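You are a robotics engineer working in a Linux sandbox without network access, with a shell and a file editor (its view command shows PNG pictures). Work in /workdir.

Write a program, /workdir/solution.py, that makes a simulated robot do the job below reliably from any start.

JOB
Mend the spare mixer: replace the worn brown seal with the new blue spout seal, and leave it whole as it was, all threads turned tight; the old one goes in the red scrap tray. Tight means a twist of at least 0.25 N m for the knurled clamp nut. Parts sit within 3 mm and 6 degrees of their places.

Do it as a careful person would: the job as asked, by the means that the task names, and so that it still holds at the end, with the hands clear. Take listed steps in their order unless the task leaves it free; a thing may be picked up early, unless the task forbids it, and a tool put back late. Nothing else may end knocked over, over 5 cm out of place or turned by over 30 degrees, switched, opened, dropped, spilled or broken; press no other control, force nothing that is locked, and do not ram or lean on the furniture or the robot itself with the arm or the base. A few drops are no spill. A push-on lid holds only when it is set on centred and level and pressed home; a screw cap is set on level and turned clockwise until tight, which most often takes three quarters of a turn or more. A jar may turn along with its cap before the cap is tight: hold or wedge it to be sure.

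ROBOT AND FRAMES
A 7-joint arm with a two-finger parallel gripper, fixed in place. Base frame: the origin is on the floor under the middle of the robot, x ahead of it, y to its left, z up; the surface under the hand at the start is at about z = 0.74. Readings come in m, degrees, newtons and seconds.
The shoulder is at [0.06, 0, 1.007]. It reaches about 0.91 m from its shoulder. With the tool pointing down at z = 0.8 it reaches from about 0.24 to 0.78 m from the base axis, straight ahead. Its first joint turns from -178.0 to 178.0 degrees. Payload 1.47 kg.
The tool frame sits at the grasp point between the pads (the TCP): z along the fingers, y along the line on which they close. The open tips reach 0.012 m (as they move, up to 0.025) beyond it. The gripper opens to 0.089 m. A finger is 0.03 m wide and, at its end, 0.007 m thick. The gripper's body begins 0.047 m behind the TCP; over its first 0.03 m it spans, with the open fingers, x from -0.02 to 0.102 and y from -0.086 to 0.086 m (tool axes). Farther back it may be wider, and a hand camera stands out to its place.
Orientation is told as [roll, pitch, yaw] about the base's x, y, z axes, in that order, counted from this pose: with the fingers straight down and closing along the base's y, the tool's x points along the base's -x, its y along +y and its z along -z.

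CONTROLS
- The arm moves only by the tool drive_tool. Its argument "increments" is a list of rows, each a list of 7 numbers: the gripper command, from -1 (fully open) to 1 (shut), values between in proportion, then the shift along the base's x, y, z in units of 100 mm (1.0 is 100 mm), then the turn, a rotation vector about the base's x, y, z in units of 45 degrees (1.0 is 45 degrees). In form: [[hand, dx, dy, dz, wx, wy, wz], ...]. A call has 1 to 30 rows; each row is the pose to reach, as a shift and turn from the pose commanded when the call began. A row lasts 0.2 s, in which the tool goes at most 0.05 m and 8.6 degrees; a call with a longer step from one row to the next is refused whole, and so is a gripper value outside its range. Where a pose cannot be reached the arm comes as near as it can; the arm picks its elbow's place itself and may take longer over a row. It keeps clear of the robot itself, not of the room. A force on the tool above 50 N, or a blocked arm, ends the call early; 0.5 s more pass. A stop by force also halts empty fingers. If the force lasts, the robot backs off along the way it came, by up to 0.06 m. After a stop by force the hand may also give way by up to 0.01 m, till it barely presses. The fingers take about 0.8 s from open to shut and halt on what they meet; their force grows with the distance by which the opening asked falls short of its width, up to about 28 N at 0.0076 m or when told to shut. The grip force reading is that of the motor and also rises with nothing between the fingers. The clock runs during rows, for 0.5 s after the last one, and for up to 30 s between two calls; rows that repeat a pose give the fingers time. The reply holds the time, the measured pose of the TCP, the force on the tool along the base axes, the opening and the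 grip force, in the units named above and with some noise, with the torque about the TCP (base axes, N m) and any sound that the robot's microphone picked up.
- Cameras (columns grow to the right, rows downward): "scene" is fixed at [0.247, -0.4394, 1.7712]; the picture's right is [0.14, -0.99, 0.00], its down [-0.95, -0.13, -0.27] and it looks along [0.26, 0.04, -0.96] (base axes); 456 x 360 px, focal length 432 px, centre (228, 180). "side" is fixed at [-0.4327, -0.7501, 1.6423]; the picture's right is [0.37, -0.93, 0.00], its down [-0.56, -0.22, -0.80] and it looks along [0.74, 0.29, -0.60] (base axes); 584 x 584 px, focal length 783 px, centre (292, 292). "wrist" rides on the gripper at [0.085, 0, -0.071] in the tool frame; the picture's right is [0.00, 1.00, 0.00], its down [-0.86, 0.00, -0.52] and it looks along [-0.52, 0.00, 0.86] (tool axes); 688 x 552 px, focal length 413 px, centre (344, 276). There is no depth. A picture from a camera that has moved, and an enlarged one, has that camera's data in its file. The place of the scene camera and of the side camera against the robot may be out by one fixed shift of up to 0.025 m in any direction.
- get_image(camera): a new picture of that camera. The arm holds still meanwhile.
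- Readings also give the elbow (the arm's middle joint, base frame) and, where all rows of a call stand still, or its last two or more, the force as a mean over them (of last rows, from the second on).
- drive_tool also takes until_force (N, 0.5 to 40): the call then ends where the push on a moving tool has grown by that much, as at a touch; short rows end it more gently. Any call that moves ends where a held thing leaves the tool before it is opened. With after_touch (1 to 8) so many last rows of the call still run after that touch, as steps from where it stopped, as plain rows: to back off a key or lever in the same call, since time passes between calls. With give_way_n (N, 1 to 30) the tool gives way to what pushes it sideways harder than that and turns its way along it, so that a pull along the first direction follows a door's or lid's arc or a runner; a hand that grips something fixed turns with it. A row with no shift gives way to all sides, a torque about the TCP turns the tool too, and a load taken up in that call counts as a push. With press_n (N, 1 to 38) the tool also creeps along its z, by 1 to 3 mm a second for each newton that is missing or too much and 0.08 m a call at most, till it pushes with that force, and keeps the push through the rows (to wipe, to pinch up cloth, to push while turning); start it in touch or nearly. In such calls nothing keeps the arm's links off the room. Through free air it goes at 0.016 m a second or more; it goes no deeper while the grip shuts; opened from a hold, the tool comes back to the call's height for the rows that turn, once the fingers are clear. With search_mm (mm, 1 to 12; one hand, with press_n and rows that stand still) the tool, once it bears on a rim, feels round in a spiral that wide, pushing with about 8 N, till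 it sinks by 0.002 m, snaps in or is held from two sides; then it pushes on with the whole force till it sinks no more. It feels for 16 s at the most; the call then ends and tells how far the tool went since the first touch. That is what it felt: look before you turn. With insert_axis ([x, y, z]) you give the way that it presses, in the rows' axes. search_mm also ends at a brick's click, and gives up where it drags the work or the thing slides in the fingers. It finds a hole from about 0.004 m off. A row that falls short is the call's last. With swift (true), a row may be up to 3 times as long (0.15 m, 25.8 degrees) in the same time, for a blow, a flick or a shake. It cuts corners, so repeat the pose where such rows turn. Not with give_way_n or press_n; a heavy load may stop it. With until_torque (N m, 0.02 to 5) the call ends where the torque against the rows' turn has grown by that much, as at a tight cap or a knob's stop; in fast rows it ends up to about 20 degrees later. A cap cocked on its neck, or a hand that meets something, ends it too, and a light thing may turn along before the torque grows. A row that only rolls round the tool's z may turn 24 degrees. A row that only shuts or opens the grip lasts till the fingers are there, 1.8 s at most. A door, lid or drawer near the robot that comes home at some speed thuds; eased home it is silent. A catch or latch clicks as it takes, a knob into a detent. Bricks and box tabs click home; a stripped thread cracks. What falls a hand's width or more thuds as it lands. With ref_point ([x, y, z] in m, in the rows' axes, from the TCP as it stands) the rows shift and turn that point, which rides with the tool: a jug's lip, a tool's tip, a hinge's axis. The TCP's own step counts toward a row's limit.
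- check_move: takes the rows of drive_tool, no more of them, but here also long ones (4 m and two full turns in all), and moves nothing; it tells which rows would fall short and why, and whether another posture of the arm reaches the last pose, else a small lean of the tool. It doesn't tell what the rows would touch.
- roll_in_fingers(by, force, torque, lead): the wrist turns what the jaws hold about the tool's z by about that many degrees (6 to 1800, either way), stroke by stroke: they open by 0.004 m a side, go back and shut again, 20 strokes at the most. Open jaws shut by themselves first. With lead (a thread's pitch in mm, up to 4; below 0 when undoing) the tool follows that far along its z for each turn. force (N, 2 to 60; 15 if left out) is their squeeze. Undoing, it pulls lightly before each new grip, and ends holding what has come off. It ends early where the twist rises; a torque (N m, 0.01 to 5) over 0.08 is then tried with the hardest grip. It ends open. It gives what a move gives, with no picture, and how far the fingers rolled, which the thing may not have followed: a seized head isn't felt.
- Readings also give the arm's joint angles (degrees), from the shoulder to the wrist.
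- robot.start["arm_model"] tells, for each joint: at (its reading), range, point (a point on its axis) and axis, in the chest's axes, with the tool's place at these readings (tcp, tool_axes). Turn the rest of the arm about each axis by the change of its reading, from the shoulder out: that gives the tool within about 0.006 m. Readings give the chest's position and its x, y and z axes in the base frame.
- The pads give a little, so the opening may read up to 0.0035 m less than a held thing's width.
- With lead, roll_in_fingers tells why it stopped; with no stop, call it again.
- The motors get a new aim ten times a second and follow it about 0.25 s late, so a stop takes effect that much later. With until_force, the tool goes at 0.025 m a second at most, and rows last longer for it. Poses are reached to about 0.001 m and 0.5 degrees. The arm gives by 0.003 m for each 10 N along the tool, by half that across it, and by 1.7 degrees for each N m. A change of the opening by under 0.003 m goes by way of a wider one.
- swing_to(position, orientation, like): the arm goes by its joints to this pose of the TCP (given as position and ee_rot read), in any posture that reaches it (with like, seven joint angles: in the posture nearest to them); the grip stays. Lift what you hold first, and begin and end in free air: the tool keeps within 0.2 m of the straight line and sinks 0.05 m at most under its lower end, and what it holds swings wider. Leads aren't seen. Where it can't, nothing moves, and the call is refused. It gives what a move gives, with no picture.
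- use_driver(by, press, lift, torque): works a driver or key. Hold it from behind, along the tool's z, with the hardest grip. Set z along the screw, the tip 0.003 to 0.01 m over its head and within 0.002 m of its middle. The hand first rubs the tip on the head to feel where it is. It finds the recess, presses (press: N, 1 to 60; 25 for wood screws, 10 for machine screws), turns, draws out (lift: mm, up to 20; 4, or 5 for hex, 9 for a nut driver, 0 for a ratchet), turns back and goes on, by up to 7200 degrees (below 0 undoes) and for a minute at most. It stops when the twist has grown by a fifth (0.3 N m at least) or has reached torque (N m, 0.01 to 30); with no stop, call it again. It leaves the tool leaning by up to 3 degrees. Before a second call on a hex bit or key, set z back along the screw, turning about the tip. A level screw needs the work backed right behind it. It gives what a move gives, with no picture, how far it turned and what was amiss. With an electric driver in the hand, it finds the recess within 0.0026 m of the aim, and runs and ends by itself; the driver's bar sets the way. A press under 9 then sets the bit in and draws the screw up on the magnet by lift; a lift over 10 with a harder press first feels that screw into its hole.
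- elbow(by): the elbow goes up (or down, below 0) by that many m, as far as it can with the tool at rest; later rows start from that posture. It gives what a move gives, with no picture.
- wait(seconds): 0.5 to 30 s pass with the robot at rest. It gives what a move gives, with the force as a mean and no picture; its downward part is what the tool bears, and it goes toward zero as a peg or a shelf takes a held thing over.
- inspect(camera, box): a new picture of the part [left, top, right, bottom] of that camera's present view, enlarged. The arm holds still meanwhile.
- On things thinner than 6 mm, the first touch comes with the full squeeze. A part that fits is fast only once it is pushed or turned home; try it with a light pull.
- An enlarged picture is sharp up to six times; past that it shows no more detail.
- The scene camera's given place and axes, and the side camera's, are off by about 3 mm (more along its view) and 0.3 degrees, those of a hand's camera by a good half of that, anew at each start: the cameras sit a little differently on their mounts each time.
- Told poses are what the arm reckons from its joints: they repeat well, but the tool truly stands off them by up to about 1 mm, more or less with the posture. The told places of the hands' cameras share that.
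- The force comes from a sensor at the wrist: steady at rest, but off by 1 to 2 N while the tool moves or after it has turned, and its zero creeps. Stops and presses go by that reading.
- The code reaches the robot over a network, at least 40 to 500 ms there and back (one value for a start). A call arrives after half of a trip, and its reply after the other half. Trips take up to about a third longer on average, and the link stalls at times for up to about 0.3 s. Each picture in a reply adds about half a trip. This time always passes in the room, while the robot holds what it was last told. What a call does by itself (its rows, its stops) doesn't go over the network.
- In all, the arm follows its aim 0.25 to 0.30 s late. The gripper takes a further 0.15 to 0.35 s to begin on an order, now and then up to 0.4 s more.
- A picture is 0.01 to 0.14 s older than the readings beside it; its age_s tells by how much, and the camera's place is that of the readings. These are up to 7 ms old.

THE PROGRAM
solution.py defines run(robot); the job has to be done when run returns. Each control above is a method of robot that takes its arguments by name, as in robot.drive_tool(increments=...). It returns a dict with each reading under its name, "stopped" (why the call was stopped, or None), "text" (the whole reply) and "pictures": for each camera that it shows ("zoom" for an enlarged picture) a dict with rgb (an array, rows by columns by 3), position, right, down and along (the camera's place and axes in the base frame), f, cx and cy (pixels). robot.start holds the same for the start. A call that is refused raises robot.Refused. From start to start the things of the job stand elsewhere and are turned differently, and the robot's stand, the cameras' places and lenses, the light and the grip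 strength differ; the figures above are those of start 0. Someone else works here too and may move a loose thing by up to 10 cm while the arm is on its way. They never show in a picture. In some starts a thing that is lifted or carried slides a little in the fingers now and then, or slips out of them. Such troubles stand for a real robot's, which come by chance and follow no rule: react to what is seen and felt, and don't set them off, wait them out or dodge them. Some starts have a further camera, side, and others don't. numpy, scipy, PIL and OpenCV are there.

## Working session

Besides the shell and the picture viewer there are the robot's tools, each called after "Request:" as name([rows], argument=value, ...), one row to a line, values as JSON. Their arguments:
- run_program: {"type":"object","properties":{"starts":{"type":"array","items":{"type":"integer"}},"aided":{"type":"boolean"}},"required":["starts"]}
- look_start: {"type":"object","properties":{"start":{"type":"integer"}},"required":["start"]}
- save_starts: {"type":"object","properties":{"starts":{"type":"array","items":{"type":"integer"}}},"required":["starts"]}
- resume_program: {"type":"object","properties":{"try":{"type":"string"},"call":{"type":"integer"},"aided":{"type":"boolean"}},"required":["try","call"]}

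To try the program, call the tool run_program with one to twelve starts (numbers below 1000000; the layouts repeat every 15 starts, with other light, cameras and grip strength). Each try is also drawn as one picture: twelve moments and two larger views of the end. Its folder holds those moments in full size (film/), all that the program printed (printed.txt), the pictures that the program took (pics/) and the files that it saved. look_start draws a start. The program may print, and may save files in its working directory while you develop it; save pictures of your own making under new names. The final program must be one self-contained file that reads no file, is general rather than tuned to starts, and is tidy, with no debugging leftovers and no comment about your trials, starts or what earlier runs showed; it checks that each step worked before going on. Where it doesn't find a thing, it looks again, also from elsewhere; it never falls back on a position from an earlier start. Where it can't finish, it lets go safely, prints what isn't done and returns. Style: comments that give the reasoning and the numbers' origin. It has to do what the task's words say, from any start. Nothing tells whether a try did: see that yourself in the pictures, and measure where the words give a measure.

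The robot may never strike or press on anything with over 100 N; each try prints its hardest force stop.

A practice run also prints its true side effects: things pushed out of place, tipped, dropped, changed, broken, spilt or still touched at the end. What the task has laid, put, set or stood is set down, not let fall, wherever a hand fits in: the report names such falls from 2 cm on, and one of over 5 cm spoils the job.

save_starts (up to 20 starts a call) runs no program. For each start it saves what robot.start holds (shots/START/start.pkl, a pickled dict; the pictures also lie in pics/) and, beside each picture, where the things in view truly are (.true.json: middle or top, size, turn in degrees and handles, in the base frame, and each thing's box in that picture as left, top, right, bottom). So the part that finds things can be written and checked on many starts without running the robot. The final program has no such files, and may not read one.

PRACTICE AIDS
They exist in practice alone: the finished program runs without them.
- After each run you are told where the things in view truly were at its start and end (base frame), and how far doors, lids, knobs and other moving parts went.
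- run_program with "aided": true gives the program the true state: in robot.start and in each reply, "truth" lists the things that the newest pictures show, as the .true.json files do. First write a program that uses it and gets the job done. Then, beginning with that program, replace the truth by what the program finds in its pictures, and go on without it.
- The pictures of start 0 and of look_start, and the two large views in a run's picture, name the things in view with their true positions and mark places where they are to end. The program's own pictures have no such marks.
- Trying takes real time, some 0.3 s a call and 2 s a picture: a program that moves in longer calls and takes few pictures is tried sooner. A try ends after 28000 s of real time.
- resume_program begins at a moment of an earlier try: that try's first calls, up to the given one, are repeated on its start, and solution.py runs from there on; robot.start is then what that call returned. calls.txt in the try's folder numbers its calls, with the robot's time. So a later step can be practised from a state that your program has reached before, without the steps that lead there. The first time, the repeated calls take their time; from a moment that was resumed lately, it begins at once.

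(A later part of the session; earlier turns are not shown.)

```bash
cd /workdir && cat v.py u.py t_tune.py; ls runs; ls runs/020_start1 | head -80
```

```text
from u import *
import time
for _f in sorted(glob.glob('src/[0-9]*.py')): exec(compile(open(_f).read(),_f,'exec'))
RUNS=sorted(glob.glob('runs/01[345]_start*'),key=lambda s:int(s.split('start')[1]))
def vw(f,mount=np.zeros(3)):
    d=lp(f); v=View(d['pic'],tool_frame(np.array(d['at'])),d['gap'],d.get('mount',mount) if mount is None or not np.any(mount) else mount); v.d=d; return v
def draw(v,shape,place,half=110,sc=2,more=()):
    p,_=outline(shape,place,v.eye); uv=v.pixels(p[v.shows(p)])
    c=np.rint(v.pixels(carried(place,[0,0,0.01]))).astype(int)
    im=cv2.copyMakeBorder(np.clip(v.rgb*1.25,0,255).astype(np.uint8),900,900,900,900,0)[c[1]+900-half:c[1]+900+half,c[0]+900-half:c[0]+900+half]
    im=cv2.resize(im,None,fx=sc,fy=sc,interpolation=cv2.INTER_CUBIC if sc>1 else cv2.INTER_AREA)
    for s,pl in more: uv=np.vstack([uv,v.pixels(outline(s,pl,v.eye)[0])])
    for q in (uv-c+half+0.5)*sc-0.5: cv2.circle(im,tuple(np.rint(q*16).astype(int).tolist()),12,(255,0,255),-1,cv2.LINE_AA,4)
    return im
def tilt(T): return np.degrees(np.arccos(np.clip(T[2,2],-1,1)))

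import copy
def placed(shape,pl):
    out=[copy.copy(s) for s in shape]
    for s in out: s.place=pl@s.place
    return out
def G(D,t,i=0): 
    fs=sorted(glob.glob(f'{D}/p*_{t}.pkl')); return fs[i] if fs else None
def tune(make,p,data,steps,rounds=3):
    """coordinate search of shape parameters; data = [view, pose, free]"""
    p=np.array(p,float)
    def ev(p,upd=False):
        sh=make(*p); tot=[]
        for d in data:
            v,T,free=d; m,s=snap(v,sh,T,free,np.zeros((1,free.shape[1])),0)
            if upd: d[1]=nudged(T,free@m[0])
            tot.append(s[0])
        return np.mean(tot)
    for d in data: d[1]=fit(d[0],make(*p),d[1],d[2])[0]
    print('start',ev(p,True))
    for r in range(rounds):
        for i,st in enumerate(steps):
            if not st: continue
            c=[p+np.eye(len(p))[i]*st*k*0.6**r for k in(-2,-1,0,1,2)]
            p=c[int(np.argmax([ev(q) for q in c]))]; s=ev(p,True)
        print(np.round(p,2).tolist(),round(s,3))
    return p
import json,numpy as np,cv2
from PIL import Image
def load(p):
    c=json.load(open(p.replace('.png','.json'))); c={k:(np.array(v,float) if isinstance(v,list) else v) for k,v in c.items()}
    c['rgb']=np.array(Image.open(p).convert('RGB')); return c
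def proj(c,P):
    v=np.asarray(P)-c['position']; z=v@c['along']
    return np.stack([c['cx']+c['f']*(v@c['right'])/z,c['cy']+c['f']*(v@c['down'])/z],-1)
def rect(c,o,ex,ey,xr,yr,res,grid=0.01,gain=1.5):
    xs=np.arange(xr[0],xr[1],res); ys=np.arange(yr[1],yr[0],-res)
    X,Y=np.meshgrid(xs,ys); P=np.array(o)+X[...,None]*np.array(ex)+Y[...,None]*np.array(ey)
    uv=(proj(c,P)-0.5).astype(np.float32)
    im=cv2.remap(c['rgb'],uv[...,0],uv[...,1],cv2.INTER_CUBIC)
    im=np.clip(im*gain,0,255).astype(np.uint8)
    if grid:
        ov=im.copy()
        for x in np.arange(np.ceil(xr[0]/grid)*grid,xr[1],grid):
            i=int(round((x-xr[0])/res)); cv2.line(ov,(i,0),(i,len(ys)),(0,255,0),1); cv2.putText(im,'%d'%round(x*1000),(i+1,10),0,0.35,(255,255,0))
        for y in np.arange(np.ceil(yr[0]/grid)*grid,yr[1],grid):
            i=int(round((yr[1]-y)/res)); cv2.line(ov,(0,i),(len(xs),i),(0,255,0),1); cv2.putText(im,'%d'%round(y*1000),(0,i-1),0,0.35,(255,255,0))
        im=cv2.addWeighted(im,0.8,ov,0.2,0)
    return im
def save(n,im): Image.fromarray(im).save('pics/'+n)
import pickle,glob
def lp(f):
    d=pickle.load(open(f,'rb')); p=d['pic']; p['rgb']=cv2.imdecode(p['rgb'],1)
    for k in('position','right','down','along'): p[k]=np.array(p[k],float)
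    d['file']=f; return d
def sheet(n,ims,cols,sc=1.0,labels=None):
    ims=[cv2.resize(m,None,fx=sc,fy=sc,interpolation=cv2.INTER_AREA if sc<1 else cv2.INTER_CUBIC) if sc!=1 else m.copy() for m in ims]
    h=max(m.shape[0] for m in ims); w=max(m.shape[1] for m in ims)
    W=np.zeros((h*((len(ims)+cols-1)//cols),w*cols,3),np.uint8)
    for i,m in enumerate(ims):
        if m.ndim==2: m=np.dstack([m]*3)
        m=np.ascontiguousarray(m)
        if labels: cv2.putText(m,labels[i],(3,12),0,0.4,(255,255,0))
        W[h*(i//cols):h*(i//cols)+m.shape[0],w*(i%cols):w*(i%cols)+m.shape[1]]=m
    save(n,W)
def show(n,files,cols,sc=1.0):
    sheet(n,[lp(f)['pic']['rgb'] for f in files],cols,sc,[f[5:-4] for f in files])
from v import *
import sys
NEW=sorted(d for d in glob.glob('runs/0*') if int(d[5:8])>=19)
def zoomed(tag,n=14):
    fs=[f for D in NEW for f in sorted(glob.glob(f'{D}/p*_{tag}.pkl'))[:3]]; out=[]
    for f in fs[::max(1,len(fs)//n)]:
        v=vw(f)
        if tag=='sightpost': out.append([v,v.d['mixer'],freedom([2,2,2],[0,0,0])])
        else: out.append([v,v.tool@v.d['in_hand'],freedom([2,1,3],[2,5,1*('handle' in tag or 'spout' in tag)],v.tool)])
    return out
def old(k,dz,dx=0):
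    return [[v,v.tool@frame([dx,0,dz],pitch=180),freedom([3,2,3],[2,3,0],v.tool)] for D in RUNS[:12:3] for v in [vw(G(D,'held_'+k)),vw(G(D,'low_'+k))]]
def ring(R,H):
    return lambda ri,cr,cz,co,h:[Lathe([(ri+cr,0),(R-co,0),(R,co),(R,h-co),(R-co,h),(ri+cr,h),(ri,h-cz),(ri,cz)],(4,5))]
w=sys.argv[1].split(',')
if 'ring' in w: tune(ring(24.5,5),[20.6,0.7,0.7,0.3,5],zoomed('lookinhand-slide')*2+old('ring',0.0238),[0.2,0.25,0.25,0.12,0.2],4)
if 'seal' in w: tune(ring(25,6),[20.6,0.7,0.7,0.3,6],zoomed('lookinhand-blue')+zoomed('lookinhand-brown'),[0.2,0.25,0.25,0.12,0],4)
if 'spout' in w: tune(ring(24.5,41),[20.6,0.7,0.7,0.3,41],zoomed('lookinhand-spout')*2+old('spout',0.039,0.048),[0.2,0.25,0.25,0.12,0.3],4)
if 'nut' in w: tune(lambda rb,cb,ct,h,rh,ch,d:[Lathe([(20.5,0),(rb-cb,0),(rb,cb),(24,h-ct),(24-ct,h),(rh+ch,h),(rh,h-ch),(rh,h-d),(20.5,h-d)],(4,5))],[24,0.3,0.8,23.5,9.2,0.5,9],zoomed('lookinhand-clamp')*2+old('nut',0.027),[0.1,0.12,0.2,0,0.2,0.2,0.8],4)
if 'dome' in w: tune(lambda cb,z1,r2,r3,r4,rh,zh,d:[Lathe([(25,0),(27.5-cb,0),(27.5,cb),(27.5,z1),(r2,18),(r3,21),(r4,24),(rh,zh),(rh,zh-d),(25,zh-d)],(7,))],[0.3,15,26.7,25,18,10.5,24,6],zoomed('lookinhand-dome')*2+old('dome',0.025),[0.12,0.8,0.25,0.3,0.8,0.2,0.2,0.6],4)
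if 'post' in w:
    data=zoomed('sightpost')*2+[[v,v.d['mixer'],freedom([2,2,2],[0,0,0])] for v,_,_ in zoomed('lookinhand-blue')]
    for t in('ztop_old','zside_ring'): v=vw(G(RUNS[-1],t)); data.append([v,frame([0.67,0.07,0.74]),freedom([2,2,2],[0,0,0])])
    tune(lambda ri,rt,zt,r2,z2,rg,zg,rw,zw,cw:[Lathe([(ri,70),(20,70),(20,z2-0.7),(r2,z2),(rt,zt),(ri,zt)],(3,4,5)),Lathe([(0,120),(rg,120),(rg,zg),(rw,zg),(rw,zw-cw),(rw-cw,zw),(0,zw)],(2,3,5))],[14,18.3,134,19.2,133,12.5,142,8.5,152,0.8],data,[0.2,0.2,0,0.2,0.25,0.15,0.3,0.1,0.3,0.15],4)
002_start2
003_start2
004_start2
005_start2
006_start2
007_start2
008_start2
009_start2
010_start2
011_start2
013_start0
013_start1
013_start6
014_start10
014_start11
014_start12
014_start3
014_start4
014_start5
014_start7
014_start8
014_start9
015_start13
016_start2
017_start2
018_start2
019_start2
019_start3
020_start0
020_start1
020_start10
020_start3
020_start4
020_start6
020_start7
020_start8
calls.txt
film
film.png
log.txt
p003_findmixer.pkl
p005_surveymixer.pkl
p007_surveymixer.pkl
p009_surveybench.pkl
p016_lookinhand-handle.pkl
p027_lookinhand-dome.pkl
p075_lookinhand-clamp.pkl
p090_find-slide.pkl
p098_lookinhand-slide.pkl
pics
printed.txt
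solution.py
```

```bash
cd /workdir && for s in 1 8; do echo "#### $s"; grep "^    " runs/020_start$s/log.txt | cut -c1-190; done
```

```text
#### 1
    SURVEY_MIXER  True [0.2478 0.629 ] H 134.9 mount [2.1 0.7 0.3] sc 0.72
    SEARCH blue seal at [0.1537, 0.7792, 0.7552] tilt 0.0 yaw 90.0 ERR [-0.3 0.2 -0.8] truetilt 0 yaw -16.0 sc 0.68
    SEARCH scrap tray at [0.5001, 0.5079, 0.74] tilt 0.0 yaw 134.9 ERR [-1.9 -1.1 -0.0] truetilt 0 yaw -45.0 sc 0.64
    ===== handle park
    LOOK_IN_HAND handle d [1.4 -0.2 -0.8] tip [1.2 0.2] tilt 1.2 yaw 44.3 ERR [-0.4 -0.3 -0.0] truetilt 0 yaw 45.0 sc 0.73
    ===== dome cover park
    LOOK_IN_HAND dome cover d [-0.5 -0.0 -0.1] tip [-1.5 -0.1] tilt 1.6 yaw 45.1 ERR [0.6 -0.2 0.6] truetilt 0 yaw 45.0 sc 0.66
    ===== clamp nut park
    LOOK_IN_HAND clamp nut d [0.6 -0.3 -1.5] tip [0.3 -0.0] tilt 0.3 yaw 45.0 ERR [-0.7 -0.1 1.2] truetilt 0 yaw 146.0 sc 0.75
    ===== slide ring park
    PRINT slide ring: it slipped out of the fingers
    SEARCH slide ring at [0.13, 0.4444, 0.7403] tilt 0.0 yaw 90.0 ERR [1.0 0.4 0.8] truetilt 0 yaw 55.0 sc 0.66
    LOOK_IN_HAND slide ring d [-0.5 -0.0 -0.4] tip [0.2 -0.4] tilt 0.3 yaw 44.8 ERR [0.1 -0.6 0.5] truetilt 0 yaw 56.0 sc 0.71
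    ===== spout park
      ! look_in_hand scores []
    PRINT spout: it is not in the fingers
      ! transfer scores []
    PRINT not done: it slipped out of the fingers
    END cpu 13
#### 8
    SURVEY_MIXER  True [ 0.6295 -0.2475] H 45.0 mount [1.1 -0.9 -1.1] sc 0.75
    SEARCH blue seal at [0.7031, -0.0907, 0.7545] tilt 0.0 yaw 90.0 ERR [0.1 1.3 -1.5] truetilt 0 yaw -109.0 sc 0.74
    SEARCH scrap tray at [0.5069, -0.5014, 0.7393] tilt 0.0 yaw 135.1 ERR [-2.1 0.6 -0.7] truetilt 0 yaw -135.0 sc 0.53
    ===== handle park
    LOOK_IN_HAND handle d [0.4 0.6 -1.2] tip [1.6 0.5] tilt 1.5 yaw -45.8 ERR [0.5 0.4 0.1] truetilt 0 yaw -45.0 sc 0.71
    ===== dome cover park
    LOOK_IN_HAND dome cover d [-0.6 0.7 -0.6] tip [-1.6 0.1] tilt 1.6 yaw -45.1 ERR [-0.3 -1.0 0.5] truetilt 0 yaw -45.0 sc 0.74
    ===== clamp nut park
    LOOK_IN_HAND clamp nut d [0.7 0.8 4.0] tip [-0.1 0.1] tilt 0.3 yaw -44.9 ERR [1.2 0.2 1.8] truetilt 0 yaw 55.0 sc 0.79
    ===== slide ring park
    LOOK_IN_HAND slide ring d [-1.1 1.0 -1.8] tip [1.7 0.0] tilt 1.9 yaw -44.9 ERR [0.8 -0.2 0.8] truetilt 2 yaw -55.0 sc 0.76
    ===== spout park
    LOOK_IN_HAND spout d [1.7 0.7 -2.5] tip [1.7 0.2] tilt 11.7 yaw -45.0 ERR [1.5 0.3 1.3] truetilt 12 yaw -45.0 sc 0.61
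    SIGHT_POST  None [ 0.6302 -0.2469] H 45.0 mount [1.1 -0.9 -1.1] sc 0.73
    ===== brown seal scrap
    SEARCH scrap tray at [0.5094, -0.5028, 0.7408] tilt 0.0 yaw 134.9 ERR [0.4 -0.8 0.8] truetilt 0 yaw -135.0 sc 0.83
    LOOK_IN_HAND brown seal d [1.4 0.2 -0.4] tip [17.6 1.2] tilt 18.0 yaw 222.6 ERR [0.9 -1.0 0.5] truetilt 18 yaw -64.0 sc 0.73
    ===== blue seal put_on
    SEARCH blue seal at [0.7034, -0.0923, 0.7554] tilt 0.0 yaw 90.0 ERR [0.4 -0.3 -0.6] truetilt 0 yaw -109.0 sc 0.61
    LOOK_IN_HAND blue seal d [1.9 0.1 -1.3] tip [0.1 0.0] tilt 0.2 yaw 246.5 ERR [0.4 -0.9 0.9] truetilt 0 yaw -125.0 sc 0.82
    CHECK_SEAT blue seal at [0.6295, -0.247, 0.8109] tilt 0.5 yaw -45.0 ERR [0.5 1.0 0.9] truetilt 0 yaw -125.0 sc 0.60
    ===== spout put_on
    SEARCH spout at [0.5748, 0.0658, 0.7439] tilt 10.0 yaw -45.6 ERR [0.6 -0.2 -1.2] truetilt 10 yaw -45.0 sc 0.58
    PRINT spout: it slipped out of the fingers
    SEARCH spout at [0.5779, 0.0656, 0.7451] tilt 10.0 yaw -46.5 ERR [0.9 -0.5 -0.0] truetilt 10 yaw -46.0 sc 0.64
    SEARCH spout at [0.5782, 0.0657, 0.7445] tilt 10.0 yaw -46.6 ERR [1.2 -0.4 -0.6] truetilt 10 yaw -46.0 sc 0.58
    LOOK_IN_HAND spout d [2.4 0.9 -4.1] tip [0.0 -2.1] tilt 1.7 yaw -44.2 ERR [1.2 -0.2 1.3] truetilt 2 yaw -44.0 sc 0.55
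    LOOK_IN_HAND spout d [3.6 1.2 -5.9] tip [2.5 -2.6] tilt 2.2 yaw -45.5 ERR [0.9 -0.2 1.1] truetilt 2 yaw -46.0 sc 0.61
    LOOK_IN_HAND spout d [4.5 0.9 -8.4] tip [5.7 -3.2] tilt 2.9 yaw -45.8 ERR [0.9 0.6 1.1] truetilt 3 yaw -45.0 sc 0.64
    LOOK_IN_HAND spout d [4.7 1.1 -8.9] tip [6.4 -3.2] tilt 0.7 yaw -44.6 ERR [1.4 0.3 1.2] truetilt 1 yaw -45.0 sc 0.67
    LOOK_IN_HAND spout d [5.7 1.4 -11.9] tip [10.4 -4.0] tilt 3.9 yaw -45.3 ERR [1.3 0.3 0.4] truetilt 4 yaw -45.0 sc 0.64
    LOOK_IN_HAND spout d [6.1 1.3 -14.2] tip [12.2 -4.4] tilt 1.7 yaw -45.4 ERR [1.2 -0.3 0.8] truetilt 1 yaw -45.0 sc 0.62
    PRINT spout: it does not go down to its seat
    LOOK_IN_HAND spout d [7.0 1.6 -16.8] tip [15.4 -4.9] tilt 3.3 yaw -45.5 ERR [1.2 0.5 0.7] truetilt 3 yaw -46.0 sc 0.62
    LOOK_IN_HAND spout d [7.3 1.4 -19.1] tip [17.5 -5.6] tilt 1.9 yaw -45.3 ERR [1.5 0.7 1.0] truetilt 2 yaw -46.0 sc 0.61
    LOOK_IN_HAND spout d [7.4 1.6 -21.2] tip [19.6 -6.2] tilt 2.0 yaw -45.4 ERR [1.3 -0.0 1.3] truetilt 2 yaw -46.0 sc 0.57
    LOOK_IN_HAND spout d [7.5 1.8 -21.4] tip [19.9 -6.3] tilt 0.3 yaw -45.1 ERR [1.5 0.1 1.8] truetilt 0 yaw -45.0 sc 0.57
    LOOK_IN_HAND spout d [7.8 1.9 -26.0] tip [24.7 -8.4] tilt 5.1 yaw -45.2 ERR [1.5 0.4 1.0] truetilt 5 yaw -45.0 sc 0.61
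    LOOK_IN_HAND spout d [7.7 2.3 -28.2] tip [26.2 -9.3] tilt 1.4 yaw -43.6 ERR [2.7 -1.2 1.4] truetilt 1 yaw -46.0 sc 0.57
    PRINT spout: it does not go down to its seat
    LOOK_IN_HAND spout d [7.8 2.3 -31.1] tip [28.9 -10.7] tilt 3.1 yaw -47.4 ERR [1.2 0.4 0.7] truetilt 3 yaw -47.0 sc 0.59
    PRINT spout: a pose was out of reach
    LOOK_IN_HAND spout d [7.8 2.3 -30.9] tip [28.8 -10.7] tilt 2.4 yaw -46.7 ERR [1.4 0.3 0.9] truetilt 2 yaw -47.0 sc 0.57
    LOOK_IN_HAND spout d [8.7 2.4 -32.9] tip [31.7 -11.4] tilt 5.9 yaw -47.3 ERR [1.4 0.3 0.9] truetilt 6 yaw -47.0 sc 0.56
    PRINT spout: a pose was out of reach
      ! transfer scores [0.67 0.64 0.64]
    PRINT not done: the spout could not be moved
    END cpu 25
```

```bash
cd /workdir && sed -n '/===== slide ring park/,$p' runs/020_start1/log.txt | cut -c1-260; echo; sed -n '/===== spout put_on/,$p' runs/020_start8/log.txt | head -60| cut -c1-230
```

```text
    ===== slide ring park
80 go<reach_for<pick t188.1 [0.248,0.629,0.9397] [0.0,-0.3,-45.1] F[-0.11,0.14,0.14] M[0.01,-0.02,0.0] g0.0648/0.0 J3=41.3 
81 feel<reach_for<pick t192.7 [0.2481,0.6292,0.88] [0.0,-0.3,-45.1] F[-0.1,0.1,0.0] M[-0.02,-0.01,0.0] g0.0648/0.0 J3=40.0 
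82 reach_for<pick t193.7 [0.248,0.6293,0.8804] [0.0,-0.3,-45.1] F[0.09,0.15,0.05] M[-0.05,-0.01,0.0] g0.0648/0.1 J3=40.0 
83 grip<close_on<pick t195.5 [0.2479,0.6293,0.8805] [0.0,-0.3,-45.1] F[-0.1,-0.04,0.18] M[-0.05,0.03,0.0] g0.049/22.5 J3=40.0 
84 lift<pick t198.8 [0.2477,0.6294,0.9436] [0.0,-0.2,-45.1] F[-0.2,0.2,-0.1] M[-0.02,-0.02,-0.01] g0.049/22.7 J3=40.6 
85 go<set_down<park t202.4 [0.1274,0.4436,0.8379] [-0.1,0.1,-45.1] F[0.35,0.68,-0.37] M[-0.02,0.03,0.0] g0.04/0.0 J3=55.6 ['heard: thud','stopped in row 13: the held thing left the tool; the commanded pose is now the measured one']
    PRINT slide ring: it slipped out of the fingers
86 recover t203.6 [0.1274,0.4436,0.838] [-0.1,0.1,-45.1] F[-0.02,0.08,0.15] M[-0.01,-0.01,0.0] g0.04/0.0 J3=55.6 
87 grip<recover t205.2 [0.1274,0.4436,0.838] [-0.1,0.1,-45.1] F[-0.09,0.04,0.18] M[0.0,-0.01,0.0] g0.0648/0.0 J3=55.6 
88 recover t208.4 [0.1272,0.4439,0.9598] [-0.1,0.1,-45.1] F[0.3,0.0,-0.4] M[0.01,0.05,0.0] g0.0648/0.0 J3=57.8 
89 go<look_down<find t212.9 [0.122,0.4081,0.8652] [-0.4,31.0,-98.9] F[0.26,0.09,0.6] M[-0.05,0.03,0.01] g0.0889/0.0 J3=53.2 
90 get_image find-slide
    SEARCH slide ring at [0.13, 0.4444, 0.7403] tilt 0.0 yaw 90.0 ERR [1.0 0.4 0.8] truetilt 0 yaw 55.0 sc 0.66
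91 check_move 'every row is in reach'
92 go<reach_for<pick t218.5 [0.1296,0.4439,0.7767] [-0.3,-0.1,-45.2] F[0.05,0.16,-0.19] M[0.0,0.01,0.0] g0.0648/0.1 J3=46.1 
93 feel<reach_for<pick t220.7 [0.13,0.4451,0.76] [-0.1,0.0,-45.2] F[0.0,-0.4,3.1] M[0.01,-0.01,0.03] g0.0648/0.0 J3=43.2 
94 reach_for<pick t221.7 [0.1298,0.4447,0.7642] [-0.1,-0.1,-45.2] F[0.2,-0.1,-0.3] M[0.02,0.03,0.0] g0.0648/0.1 J3=43.9 
95 grip<close_on<pick t223.9 [0.1299,0.4447,0.7642] [-0.1,0.0,-45.2] F[0.07,0.0,-0.11] M[-0.03,0.0,0.0] g0.0479/22.1 J3=43.9 
96 lift<pick t225.5 [0.1299,0.4443,0.7837] [-0.1,-0.1,-45.2] F[-0.2,0.5,-0.2] M[-0.08,-0.04,0.0] g0.0479/21.8 J3=47.2 
97 go<set_down<park t227.4 [0.1268,0.4438,0.8384] [-0.1,-0.1,-45.2] F[0.01,0.01,0.08] M[-0.04,0.06,0.0] g0.0479/22.1 J3=55.5 
98 inspect lookinhand-slide
    LOOK_IN_HAND slide ring d [-0.5 -0.0 -0.4] tip [0.2 -0.4] tilt 0.3 yaw 44.8 ERR [0.1 -0.6 0.5] truetilt 0 yaw 56.0 sc 0.71
99 set_down<park t228.7 [0.127,0.4446,0.8285] [-0.6,-0.1,-45.2] F[-0.1,0.1,-0.2] M[-0.02,-0.02,0.0] g0.0479/22.0 J3=54.1 
100 feel<set_down<park t234.0 [0.1271,0.4448,0.7643] [-0.6,-0.1,-45.2] F[0.2,-0.5,0.6] M[0.06,0.01,-0.01] g0.0479/21.9 J3=44.1 ['stopped in row 24: touch']
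101 grip<let_go<set_down t235.7 [0.1271,0.4448,0.7643] [-0.6,-0.1,-45.2] F[0.05,-0.34,0.1] M[0.05,0.03,-0.01] g0.0612/0.0 J3=44.1 
102 let_go<set_down<park t236.9 [0.1271,0.4441,0.8045] [-0.5,-0.1,-45.2] F[0.3,0.0,0.1] M[-0.01,0.04,-0.02] g0.0612/0.2 J3=50.6 
    ===== spout park
103 go<reach_for<pick t240.0 [0.2816,0.5953,0.9554] [-0.1,0.0,-45.1] F[0.31,-0.1,0.15] M[-0.02,-0.01,0.0] g0.0371/0.1 J3=42.8 
104 feel<reach_for<pick t246.6 [0.2818,0.5948,0.8663] [-0.1,0.0,-45.1] F[0.0,-0.1,0.1] M[0.02,-0.01,0.0] g0.0371/0.2 J3=40.4 
105 feel<reach_for<pick t248.0 [0.2816,0.5951,0.8551] [-0.1,0.0,-45.1] F[0.1,0.2,-0.3] M[-0.03,0.01,0.0] g0.0371/0.1 J3=40.0 
106 reach_for<pick t249.1 [0.2816,0.5951,0.8551] [-0.1,0.0,-45.1] F[-0.03,-0.02,-0.08] M[-0.03,0.02,0.0] g0.0371/0.0 J3=40.0 
107 grip<close_on<pick t250.9 [0.2816,0.5951,0.8551] [-0.2,0.0,-45.1] F[-0.11,-0.25,0.07] M[-0.01,0.04,0.0] g0.0209/22.6 J3=40.0 
108 lift<pick t255.7 [0.2812,0.5953,0.9592] [-0.1,0.1,-45.1] F[-0.1,-0.4,-2.2] M[0.12,0.04,0.0] g0.0209/22.3 J3=42.0 
109 go<set_down<park t259.2 [-0.0129,0.5563,0.8485] [-0.1,9.9,-45.0] F[0.17,0.23,0.0] M[0.01,0.03,0.01] g0.0122/0.1 J3=49.7 ['heard: thud']
      ! look_in_hand scores []
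    PRINT spout: it is not in the fingers
110 recover t260.0 [-0.0129,0.5562,0.8487] [-0.1,9.9,-45.0] F[0.01,-0.04,-0.06] M[0.03,0.01,0.0] g0.0122/0.1 J3=49.7 ['stopped in row 1: the held thing left the tool; the commanded pose is now the measured one']
      ! transfer scores []
    PRINT not done: it slipped out of the fingers
    END cpu 13

    ===== spout put_on
136 go<look_down<find t371.5 [0.4983,0.0226,0.8646] [0.0,31.1,-176.8] F[-0.07,0.02,0.48] M[0.03,0.05,0.0] g0.0888/0.1 J3=33.4 
137 get_image find-spout
    SEARCH spout at [0.5748, 0.0658, 0.7439] tilt 10.0 yaw -45.6 ERR [0.6 -0.2 -1.2] truetilt 10 yaw -45.0 sc 0.58
138 check_move 'every row is in reach'
139 go<reach_for<pick t378.3 [0.5356,0.0285,0.8228] [-0.1,10.1,-135.6] F[0.41,-0.37,0.43] M[0.06,0.07,-0.01] g0.0368/0.1 J3=26.1 
140 feel<reach_for<pick t382.9 [0.5362,0.0287,0.7707] [-0.1,10.1,-135.6] F[0.2,-0.1,-0.1] M[0.02,0.03,0.01] g0.0368/0.0 J3=25.2 
141 reach_for<pick t384.2 [0.5361,0.0285,0.7743] [-0.1,10.1,-135.6] F[0.0,0.1,0.0] M[-0.03,0.01,-0.01] g0.0368/0.1 J3=25.5 
142 grip<close_on<pick t386.1 [0.5362,0.0285,0.7741] [-0.1,10.1,-135.6] F[0.15,-0.1,-0.03] M[-0.04,0.04,0.03] g0.0208/21.6 J3=25.4 
143 lift<pick t388.0 [0.5364,0.0286,0.7949] [-0.1,10.1,-135.6] F[0.0,-0.3,-0.2] M[0.04,0.01,0.0] g0.018/1.9 J3=27.1 
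144 go<put_on t389.4 [0.5384,0.0285,0.8119] [0.4,10.4,-135.5] F[1.3,-0.5,3.3] M[0.0,0.18,0.01] g0.012/0.1 J3=28.0 ['stopped in row 3: the held thing left the tool; the commanded pose is now the measured one']
    PRINT spout: it slipped out of the fingers
145 recover t390.9 [0.5358,0.0289,0.8088] [-0.1,10.1,-135.6] F[0.01,-0.1,0.05] M[0.03,0.02,0.0] g0.012/0.1 J3=28.0 
146 grip<recover t392.8 [0.5359,0.0289,0.8089] [-0.1,10.1,-135.6] F[-0.05,-0.15,0.04] M[0.01,0.01,0.0] g0.0368/0.0 J3=28.0 
147 recover t396.7 [0.5355,0.0285,0.957] [-0.1,10.1,-135.6] F[0.1,-0.1,-0.1] M[0.03,0.01,0.0] g0.0368/0.1 J3=28.6 
148 go<look_down<find t401.1 [0.5509,0.0262,0.8618] [-0.3,30.6,-176.8] F[-0.3,0.52,-0.2] M[-0.05,-0.08,-0.01] g0.0888/0.0 J3=22.2 
149 get_image find-spout
    SEARCH spout at [0.5779, 0.0656, 0.7451] tilt 10.0 yaw -46.5 ERR [0.9 -0.5 -0.0] truetilt 10 yaw -46.0 sc 0.64
150 go<look_down<find t405.1 [0.4981,0.0231,0.8621] [-0.3,30.6,-176.7] F[-0.55,-0.19,-0.18] M[-0.05,-0.06,-0.02] g0.0888/0.1 J3=23.0 
151 get_image find-spout
    SEARCH spout at [0.5782, 0.0657, 0.7445] tilt 10.0 yaw -46.6 ERR [1.2 -0.4 -0.6] truetilt 10 yaw -46.0 sc 0.58
152 check_move 'every row is in reach'
153 go<reach_for<pick t411.8 [0.5364,0.0287,0.8205] [-0.4,9.6,-136.9] F[-0.13,-0.13,0.1] M[0.0,-0.03,-0.01] g0.0372/0.2 J3=14.3 
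154 feel<reach_for<pick t416.3 [0.5365,0.0286,0.7688] [-0.4,9.6,-136.9] F[0.1,0.1,0.2] M[-0.02,0.01,0.01] g0.0372/0.1 J3=13.5 
155 reach_for<pick t417.7 [0.5364,0.0287,0.7717] [-0.4,9.6,-136.9] F[0.1,0.3,0.0] M[-0.05,0.02,0.0] g0.0372/0.1 J3=13.6 
156 grip<close_on<pick t420.3 [0.5367,0.0286,0.7719] [-0.4,9.6,-136.9] F[0.21,0.03,0.14] M[0.02,-0.03,-0.05] g0.0208/25.8 J3=13.6 
157 lift<pick t422.2 [0.5365,0.0288,0.792] [-0.4,9.8,-136.9] F[0.4,0.2,-2.4] M[0.02,-0.01,0.0] g0.0208/25.6 J3=14.1 
158 go<put_on t426.2 [0.5934,-0.2807,0.9676] [-0.5,-0.4,-135.3] F[0.0,-0.46,-1.91] M[0.08,-0.03,0.0] g0.0208/25.7 J3=1.0 
159 inspect lookinhand-spout
    LOOK_IN_HAND spout d [2.4 0.9 -4.1] tip [0.0 -2.1] tilt 1.7 yaw -44.2 ERR [1.2 -0.2 1.3] truetilt 2 yaw -44.0 sc 0.55
160 put_on t428.6 [0.5912,-0.2824,0.9518] [-2.5,-0.3,-136.3] F[0.08,-0.05,-2.48] M[0.07,-0.02,0.0] g0.0208/25.7 J3=1.0 
161 feel<put_on t433.5 [0.5927,-0.2818,0.8967] [-2.4,-0.3,-136.7] F[5.4,-1.8,-3.7] M[-0.04,-0.11,-0.23] g0.0208/25.6 J3=0.9 ['stopped in row 20: touch']
162 put_on t437.4 [0.5917,-0.2821,0.9607] [-2.5,-0.3,-136.3] F[-0.2,0.07,-2.52] M[0.04,-0.08,-0.01] g0.0208/25.6 J3=1.0 
163 inspect lookinhand-spout
    LOOK_IN_HAND spout d [3.6 1.2 -5.9] tip [2.5 -2.6] tilt 2.2 yaw -45.5 ERR [0.9 -0.2 1.1] truetilt 2 yaw -46.0 sc 0.61
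164 put_on t439.8 [0.592,-0.2819,0.9568] [-3.2,-2.8,-135.8] F[-0.13,-0.04,-2.62] M[0.05,-0.07,0.0] g0.0208/25.3 J3=0.5 
165 feel<put_on t444.6 [0.5919,-0.2826,0.9065] [-2.8,-2.3,-136.1] F[0.4,-0.7,-2.1] M[0.07,-0.09,-0.03] g0.0208/25.9 J3=0.6 ['stopped in row 19: touch']
166 put_on t448.1 [0.592,-0.2824,0.9613] [-2.9,-2.9,-136.1] F[-0.19,0.0,-2.37] M[0.06,-0.06,-0.01] g0.0208/25.4 J3=0.5 
167 inspect lookinhand-spout
    LOOK_IN_HAND spout d [4.5 0.9 -8.4] tip [5.7 -3.2] tilt 2.9 yaw -45.8 ERR [0.9 0.6 1.1] truetilt 3 yaw -45.0 sc 0.64
168 put_on t450.4 [0.5945,-0.282,0.9563] [-3.3,-5.8,-135.3] F[-0.08,-0.2,-2.3] M[0.08,-0.08,0.0] g0.0208/25.8 J3=0.0 
169 feel<put_on t455.9 [0.595,-0.2818,0.8946] [-3.7,-6.0,-135.5] F[2.7,-0.8,-3.4] M[-0.01,-0.11,-0.12] g0.0208/25.4 J3=-0.1 ['stopped in row 23: touch']
170 put_on t460.0 [0.5941,-0.2818,0.9616] [-3.8,-6.0,-135.3] F[-0.05,-0.01,-2.43] M[0.06,-0.07,-0.01] g0.0208/25.6 J3=0.0 
171 inspect lookinhand-spout
    LOOK_IN_HAND spout d [4.7 1.1 -8.9] tip [6.4 -3.2] tilt 0.7 yaw -44.6 ERR [1.4 0.3 1.2] truetilt 1 yaw -45.0 sc 0.67
172 put_on t462.3 [0.5916,-0.2816,0.9569] [-3.9,-6.5,-135.7] F[-0.1,-0.05,-2.61] M[0.07,-0.08,0.0] g0.0208/25.9 J3=-0.2 
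173 feel<put_on t467.1 [0.5924,-0.2818,0.907] [-3.5,-6.6,-136.1] F[0.3,-0.9,-1.7] M[0.02,-0.07,-0.04] g0.0208/26.0 J3=-0.3 ['stopped in row 20: touch']
174 put_on t470.6 [0.5918,-0.2814,0.9618] [-3.6,-6.6,-136.0] F[-0.01,0.05,-2.18] M[0.05,-0.06,-0.01] g0.0208/25.6 J3=-0.3 
175 inspect lookinhand-spout
    LOOK_IN_HAND spout d [5.7 1.4 -11.9] tip [10.4 -4.0] tilt 3.9 yaw -45.3 ERR [1.3 0.3 0.4] truetilt 4 yaw -45.0 sc 0.64
176 put_on t472.9 [0.5934,-0.2801,0.9574] [-4.5,-10.9,-135.9] F[-0.05,-0.01,-2.21] M[0.08,-0.03,0.0] g0.0208/25.5 J3=-1.1 
177 feel<put_on t477.8 [0.5941,-0.2807,0.9083] [-4.1,-10.4,-136.0] F[1.4,-0.6,-1.7] M[0.0,-0.18,-0.06] g0.0208/25.2 J3=-1.0 ['stopped in row 20: touch']
178 put_on t481.3 [0.5942,-0.2798,0.9607] [-4.5,-10.6,-135.9] F[-0.17,0.09,-2.41] M[0.03,-0.08,0.0] g0.0208/26.2 J3=-1.1 
179 inspect lookinhand-spout
    LOOK_IN_HAND spout d [6.1 1.3 -14.2] tip [12.2 -4.4] tilt 1.7 yaw -45.4 ERR [1.2 -0.3 0.8] truetilt 1 yaw -45.0 sc 0.62
180 put_on t483.6 [0.594,-0.2821,0.9553] [-4.9,-12.8,-135.8] F[-0.16,-0.09,-2.53] M[0.04,-0.07,0.0] g0.0208/25.7 J3=-1.6 
181 feel<put_on t488.9 [0.5953,-0.2808,0.8958] [-4.8,-12.3,-136.1] F[3.9,-0.5,-3.2] M[0.03,-0.13,-0.13] g0.0208/25.6 J3=-1.4 ['stopped in row 22: touch']
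182 put_on t492.8 [0.5946,-0.2818,0.962] [-4.8,-12.3,-135.9] F[0.05,0.03,-2.46] M[0.04,-0.05,0.0] g0.0208/25.8 J3=-1.5 
    PRINT spout: it does not go down to its seat
183 recover t494.3 [0.5946,-0.2817,0.962] [-4.8,-12.3,-135.9] F[0.05,0.08,-2.66] M[0.05,-0.03,0.0] g0.0208/25.4 J3=-1.5 
```

View /workdir/runs/020_start1/film.png

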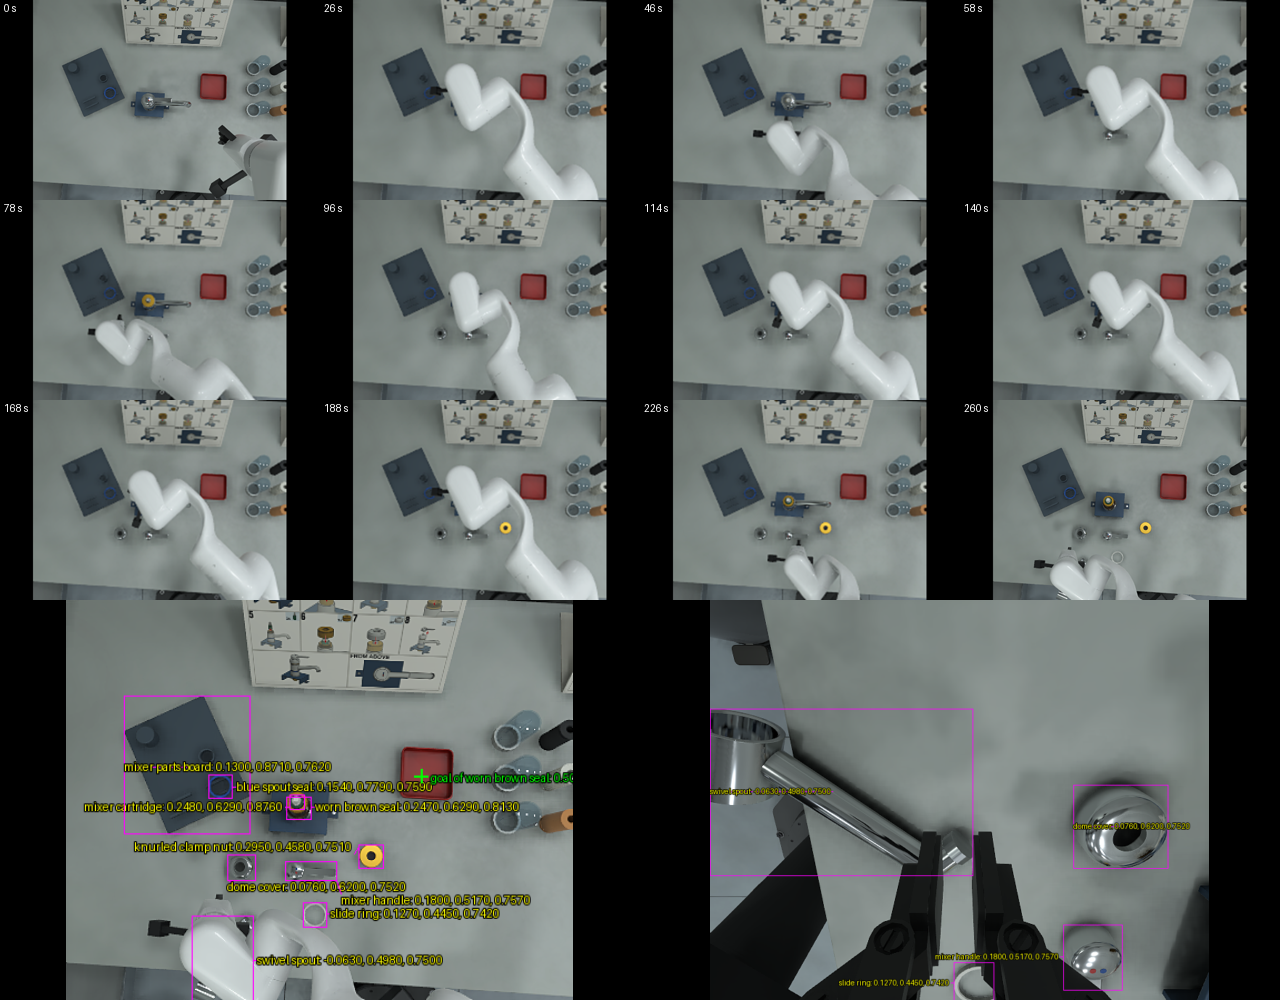

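```bash
cd /workdir && for s in 0 3 4 6 7 10; do echo "#### $s"; sed -n '/SIGHT_POST/,$p' runs/020_start$s/log.txt | grep -E "SIGHT|LOOK_IN|feel<put_on|PRINT|CHECK_SEAT" | grep -v "brown" | sed -E 's/ t[0-9.]+ / /; s/J3=[-0-9.]+//; s/stopped in row//; s/LOOK_IN_HAND/LIH/; s/CHECK_SEAT/CS/; s/feel<put_on//; s/ yaw [-0-9.]+ ERR/ ERR/; s/ yaw [-0-9.]+ sc/ sc/; s/ g0[0-9./]+//' | cut -c1-150; done | awk 'NR<=75'
```

```text
#### 0
    SIGHT_POST  None [ 0.5238 -0.4233] H 45.2 mount [1.0 1.5 -1.5] sc 0.70
    LIH blue seal d [1.6 0.1 -0.8] tip [-0.2 -0.0] tilt 0.3 ERR [-0.7 -0.3 1.6] truetilt 0 sc 0.77
130  [0.5181,-0.4205,0.8533] [0.0,44.9,137.7] F[0.1,0.0,0.1] M[0.02,-0.01,-0.01]  
131  [0.5179,-0.4204,0.8354] [0.1,45.1,137.7] F[-0.3,-0.2,0.5] M[0.03,-0.04,0.01]  [' 9: touch']
    CS blue seal at [0.523, -0.4229, 0.8104] tilt 0.4 ERR [0.0 1.1 0.4] truetilt 0 sc 0.59
    LIH spout d [0.3 0.5 -2.1] tip [-0.4 -1.5] tilt 1.7 ERR [1.0 -0.1 1.4] truetilt 2 sc 0.56
147  [0.4894,-0.4573,0.868] [-1.7,0.3,-135.9] F[-0.1,-0.6,-2.3] M[0.05,-0.08,-0.03]  
148  [0.4891,-0.4578,0.8542] [-1.7,0.3,-135.9] F[-0.3,-0.2,-2.4] M[0.03,-0.05,0.0]  [' 7: touch']
    CS spout at [0.5237, -0.4224, 0.8164] tilt 3.7 ERR [0.1 0.5 -2.6] truetilt 2 sc 0.67
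    LIH slide ring d [-0.0 0.4 -1.2] tip [-0.1 0.4] tilt 0.4 ERR [0.0 0.0 0.8] truetilt 0 sc 0.64
164  [0.523,-0.4234,0.8816] [0.4,-0.2,-134.8] F[-0.4,-0.4,1.0] M[0.01,0.01,0.0]  [' 23: touch']
    CS slide ring at [0.5233, -0.4227, 0.8591] tilt 0.9 ERR [0.3 1.3 1.6] truetilt 2 sc 0.65
    LIH clamp nut d [2.0 0.5 -1.6] tip [0.1 0.3] tilt 0.3 ERR [1.5 0.9 1.9] truetilt 0 sc 0.75
181  [0.5225,-0.4244,0.8957] [0.0,0.0,-135.0] F[0.5,0.2,0.4] M[-0.01,0.04,0.01]  [' 20: touch']
    CS clamp nut at [0.5236, -0.4233, 0.8638] tilt 0.8 ERR [0.7 0.6 1.5] truetilt 0 sc 0.75
    SIGHT_STEM  [1.4 0.3 0.0] yaw -44.6 true -45.0 sc 0.43
    LIH dome cover d [-0.8 0.2 -0.7] tip [-1.5 0.4] tilt 1.6 ERR [-0.6 0.1 0.7] truetilt 0 sc 0.74
231  [0.5228,-0.424,0.8927] [0.3,1.5,-135.0] F[-1.4,-3.0,1.4] M[0.12,0.03,0.0]  ['heard: snap',' 22: touch']
    CS dome cover at [0.523, -0.424, 0.868] tilt 0.5 ERR [0.0 -0.1 -0.0] truetilt 0 sc 0.70
    LIH handle d [0.9 0.7 -1.5] tip [0.9 -0.1] tilt 1.0 ERR [0.7 0.4 1.1] truetilt 0 sc 0.67
247  [0.5234,-0.4237,0.9209] [0.0,-0.9,-134.7] F[0.8,0.5,0.4] M[-0.01,-0.09,0.03]  ['heard: snap',' 13: touch']
    CS handle at [0.5235, -0.4237, 0.8951] tilt 0.6 ERR [0.3 0.7 1.0] truetilt 0 sc 0.65
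#### 3
    SIGHT_POST  None [0.4591 0.4887] H 134.9 mount [0.9 -2.5 -0.3] sc 0.74
    LIH blue seal d [-0.8 0.2 0.3] tip [0.4 0.1] tilt 0.4 ERR [0.3 -0.6 0.5] truetilt 1 sc 0.82
130  [0.4566,0.4831,0.856] [0.4,44.4,-129.0] F[-0.1,0.0,0.1] M[0.0,0.01,0.0]  
131  [0.4561,0.4836,0.8356] [0.5,44.7,-128.9] F[-0.2,-0.3,0.6] M[0.02,-0.02,-0.01]  [' 9: touch']
    CS blue seal at [0.4596, 0.4886, 0.8102] tilt 0.3 ERR [-0.4 0.6 0.2] truetilt 0 sc 0.56
    LIH spout d [1.6 -0.1 -2.1] tip [0.1 1.5] tilt 1.7 ERR [-1.3 -0.2 1.1] truetilt 2 sc 0.55
147  [0.494,0.4536,0.868] [1.3,0.0,-44.3] F[-0.1,0.1,-2.4] M[0.03,0.03,0.02]  
148  [0.4941,0.4536,0.8548] [1.3,0.0,-44.3] F[0.0,-0.5,-2.1] M[0.1,0.07,0.01]  [' 7: touch']
    CS spout at [0.4588, 0.4891, 0.8159] tilt 3.4 ERR [0.6 0.5 -2.8] truetilt 2 sc 0.64
    LIH slide ring d [1.3 -0.0 -0.5] tip [0.0 -0.4] tilt 0.5 ERR [0.3 -0.3 1.2] truetilt 0 sc 0.66
164  [0.461,0.4877,0.8816] [-0.5,0.2,-45.3] F[0.0,0.0,0.5] M[-0.03,0.01,-0.01]  [' 23: touch']
    CS slide ring at [0.4596, 0.4891, 0.8592] tilt 1.4 ERR [-0.4 0.1 1.7] truetilt 2 sc 0.64
    LIH clamp nut d [0.4 0.1 -1.1] tip [0.0 -0.4] tilt 0.3 ERR [-0.9 1.0 1.5] truetilt 0 sc 0.77
181  [0.4596,0.4879,0.8954] [-0.5,-0.1,-45.3] F[0.0,-0.3,0.3] M[0.05,-0.01,0.01]  [' 19: touch']
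    CS clamp nut at [0.459, 0.4887, 0.8636] tilt 0.2 ERR [-0.9 0.8 1.3] truetilt 0 sc 0.72
    SIGHT_STEM  [1.0 -0.3 0.0] yaw 45.1 true 45.0 sc 0.45
    LIH dome cover d [-0.3 -0.1 -1.5] tip [-1.0 -0.2] tilt 1.1 ERR [0.4 -0.3 0.5] truetilt 0 sc 0.75
231  [0.4594,0.4887,0.9056] [0.0,0.9,-45.0] F[-0.1,-0.1,-0.2] M[0.0,-0.01,0.01]  [' 17: touch']
    LIH dome cover d [-1.7 -0.0 -2.6] tip [-11.8 1.2] tilt 11.0 ERR [-0.1 -0.4 0.6] truetilt 10 sc 0.70
235  [0.4611,0.486,0.8991] [1.3,11.9,-45.1] F[0.2,0.3,-1.3] M[0.05,0.03,-0.02]  [' 18: touch']
    LIH dome cover d [-2.7 0.0 -4.1] tip [-22.8 0.7] tilt 11.7 ERR [0.2 -0.5 0.1] truetilt 12 sc 0.71
239  [0.4641,0.4838,0.9038] [0.8,23.5,-45.2] F[-0.5,-1.0,0.2] M[-0.03,-0.02,0.0]  [' 17: touch']
    LIH dome cover d [-3.1 0.3 -4.3] tip [-24.0 0.9] tilt 1.3 ERR [0.2 -0.2 -0.0] truetilt 1 sc 0.71
243  [0.4633,0.4834,0.8964] [1.2,24.7,-45.2] F[1.0,-2.1,0.8] M[0.04,0.04,-0.04]  [' 18: touch']
    LIH dome cover d [-3.7 0.1 -5.5] tip [-34.5 0.9] tilt 12.5 ERR [0.1 0.2 -0.0] truetilt 12 sc 0.67
247  [0.4652,0.4836,0.9005] [1.0,36.9,-45.2] F[-0.2,-0.2,-0.3] M[-0.02,0.0,0.02]  [' 17: touch']
    LIH dome cover d [-4.3 0.1 -6.3] tip [-39.9 2.4] tilt 7.5 ERR [0.3 0.4 0.6] truetilt 8 sc 0.64
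251  [0.4664,0.48,0.8844] [3.1,44.6,-45.5] F[1.2,0.5,1.2] M[-0.04,0.19,-0.05]  ['heard: snap',' 22: touch']
    CS dome cover at [0.4599, 0.4879, 0.8672] tilt 0.5 ERR [-0.0 -0.2 -0.8] truetilt 0 sc 0.69
    LIH handle d [1.4 -0.2 -1.3] tip [1.0 -0.0] tilt 1.0 ERR [-1.0 0.3 0.5] truetilt 0 sc 0.65
267  [0.4601,0.4877,0.9314] [0.1,-0.7,-44.3] F[-1.0,-0.4,-1.2] M[0.02,0.01,-0.01]  [' 9: touch']
    LIH handle d [1.0 -0.0 -1.2] tip [1.1 0.1] tilt 0.4 ERR [-0.5 -0.3 -0.0] truetilt 1 sc 0.64
271  [0.4596,0.4878,0.9205] [0.2,-0.7,-44.3] F[-0.4,-0.4,0.6] M[0.07,0.0,-0.01]  ['heard: snap',' 13: touch']
    CS handle at [0.4595, 0.4884, 0.8945] tilt 0.4 ERR [-0.2 -0.1 0.3] truetilt 0 sc 0.64
#### 4
    SIGHT_POST  None [0.3169 0.5587] H 135.1 mount [0.1 -1.6 -0.1] sc 0.72
    LIH blue seal d [-0.2 -1.0 -0.5] tip [-0.3 0.3] tilt 0.5 ERR [-0.2 0.6 0.2] truetilt 1 sc 0.80
130  [0.3164,0.5537,0.8952] [0.6,45.3,-114.8] F[-0.3,-0.7,0.0] M[0.06,0.01,0.05]  [' 19: touch']
    LIH blue seal d [0.6 -0.8 0.1] tip [-0.3 0.4] tilt 0.1 ERR [0.1 0.9 0.2] truetilt 1 sc 0.79
134  [0.3155,0.5533,0.8547] [0.6,45.3,-114.9] F[-0.1,0.4,-0.7] M[0.01,-0.03,-0.03]  
135  [0.3156,0.5535,0.8362] [0.5,45.4,-114.9] F[-0.4,0.0,0.5] M[-0.06,-0.02,-0.03]  [' 9: touch']
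    CS blue seal at [0.317, 0.5581, 0.8103] tilt 0.5 ERR [-1.0 0.1 0.3] truetilt 0 sc 0.54
    LIH spout d [-0.0 0.1 -2.1] tip [-0.2 -2.0] tilt 1.9 ERR [-0.7 0.0 0.4] truetilt 2 sc 0.51
151  [0.3518,0.5253,0.8681] [-2.0,0.3,-45.5] F[-0.1,0.4,-2.4] M[-0.01,0.05,0.0]  
152  [0.3518,0.5255,0.8537] [-2.0,0.3,-45.5] F[0.8,0.1,-1.9] M[0.01,0.15,0.01]  [' 7: touch']
    CS spout at [0.3161, 0.559, 0.8162] tilt 4.0 ERR [-0.5 -0.4 -3.1] truetilt 2 sc 0.64
    LIH slide ring d [-0.5 0.0 -0.1] tip [0.1 -0.0] tilt 0.1 ERR [-0.5 -0.3 0.8] truetilt 0 sc 0.70
168  [0.3171,0.5592,0.8819] [-0.1,0.1,-45.1] F[-0.2,-0.3,1.2] M[-0.01,-0.02,0.0]  [' 23: touch']
    CS slide ring at [0.3166, 0.5592, 0.8586] tilt 1.3 ERR [-1.3 0.1 1.1] truetilt 2 sc 0.64
    LIH clamp nut d [2.5 -0.2 -0.1] tip [0.3 -0.1] tilt 0.5 ERR [-1.4 0.3 -0.3] truetilt 1 sc 0.75
185  [0.3185,0.5572,0.8947] [-0.2,-0.2,-45.1] F[0.0,0.2,0.3] M[-0.05,0.0,0.0]  [' 20: touch']
```

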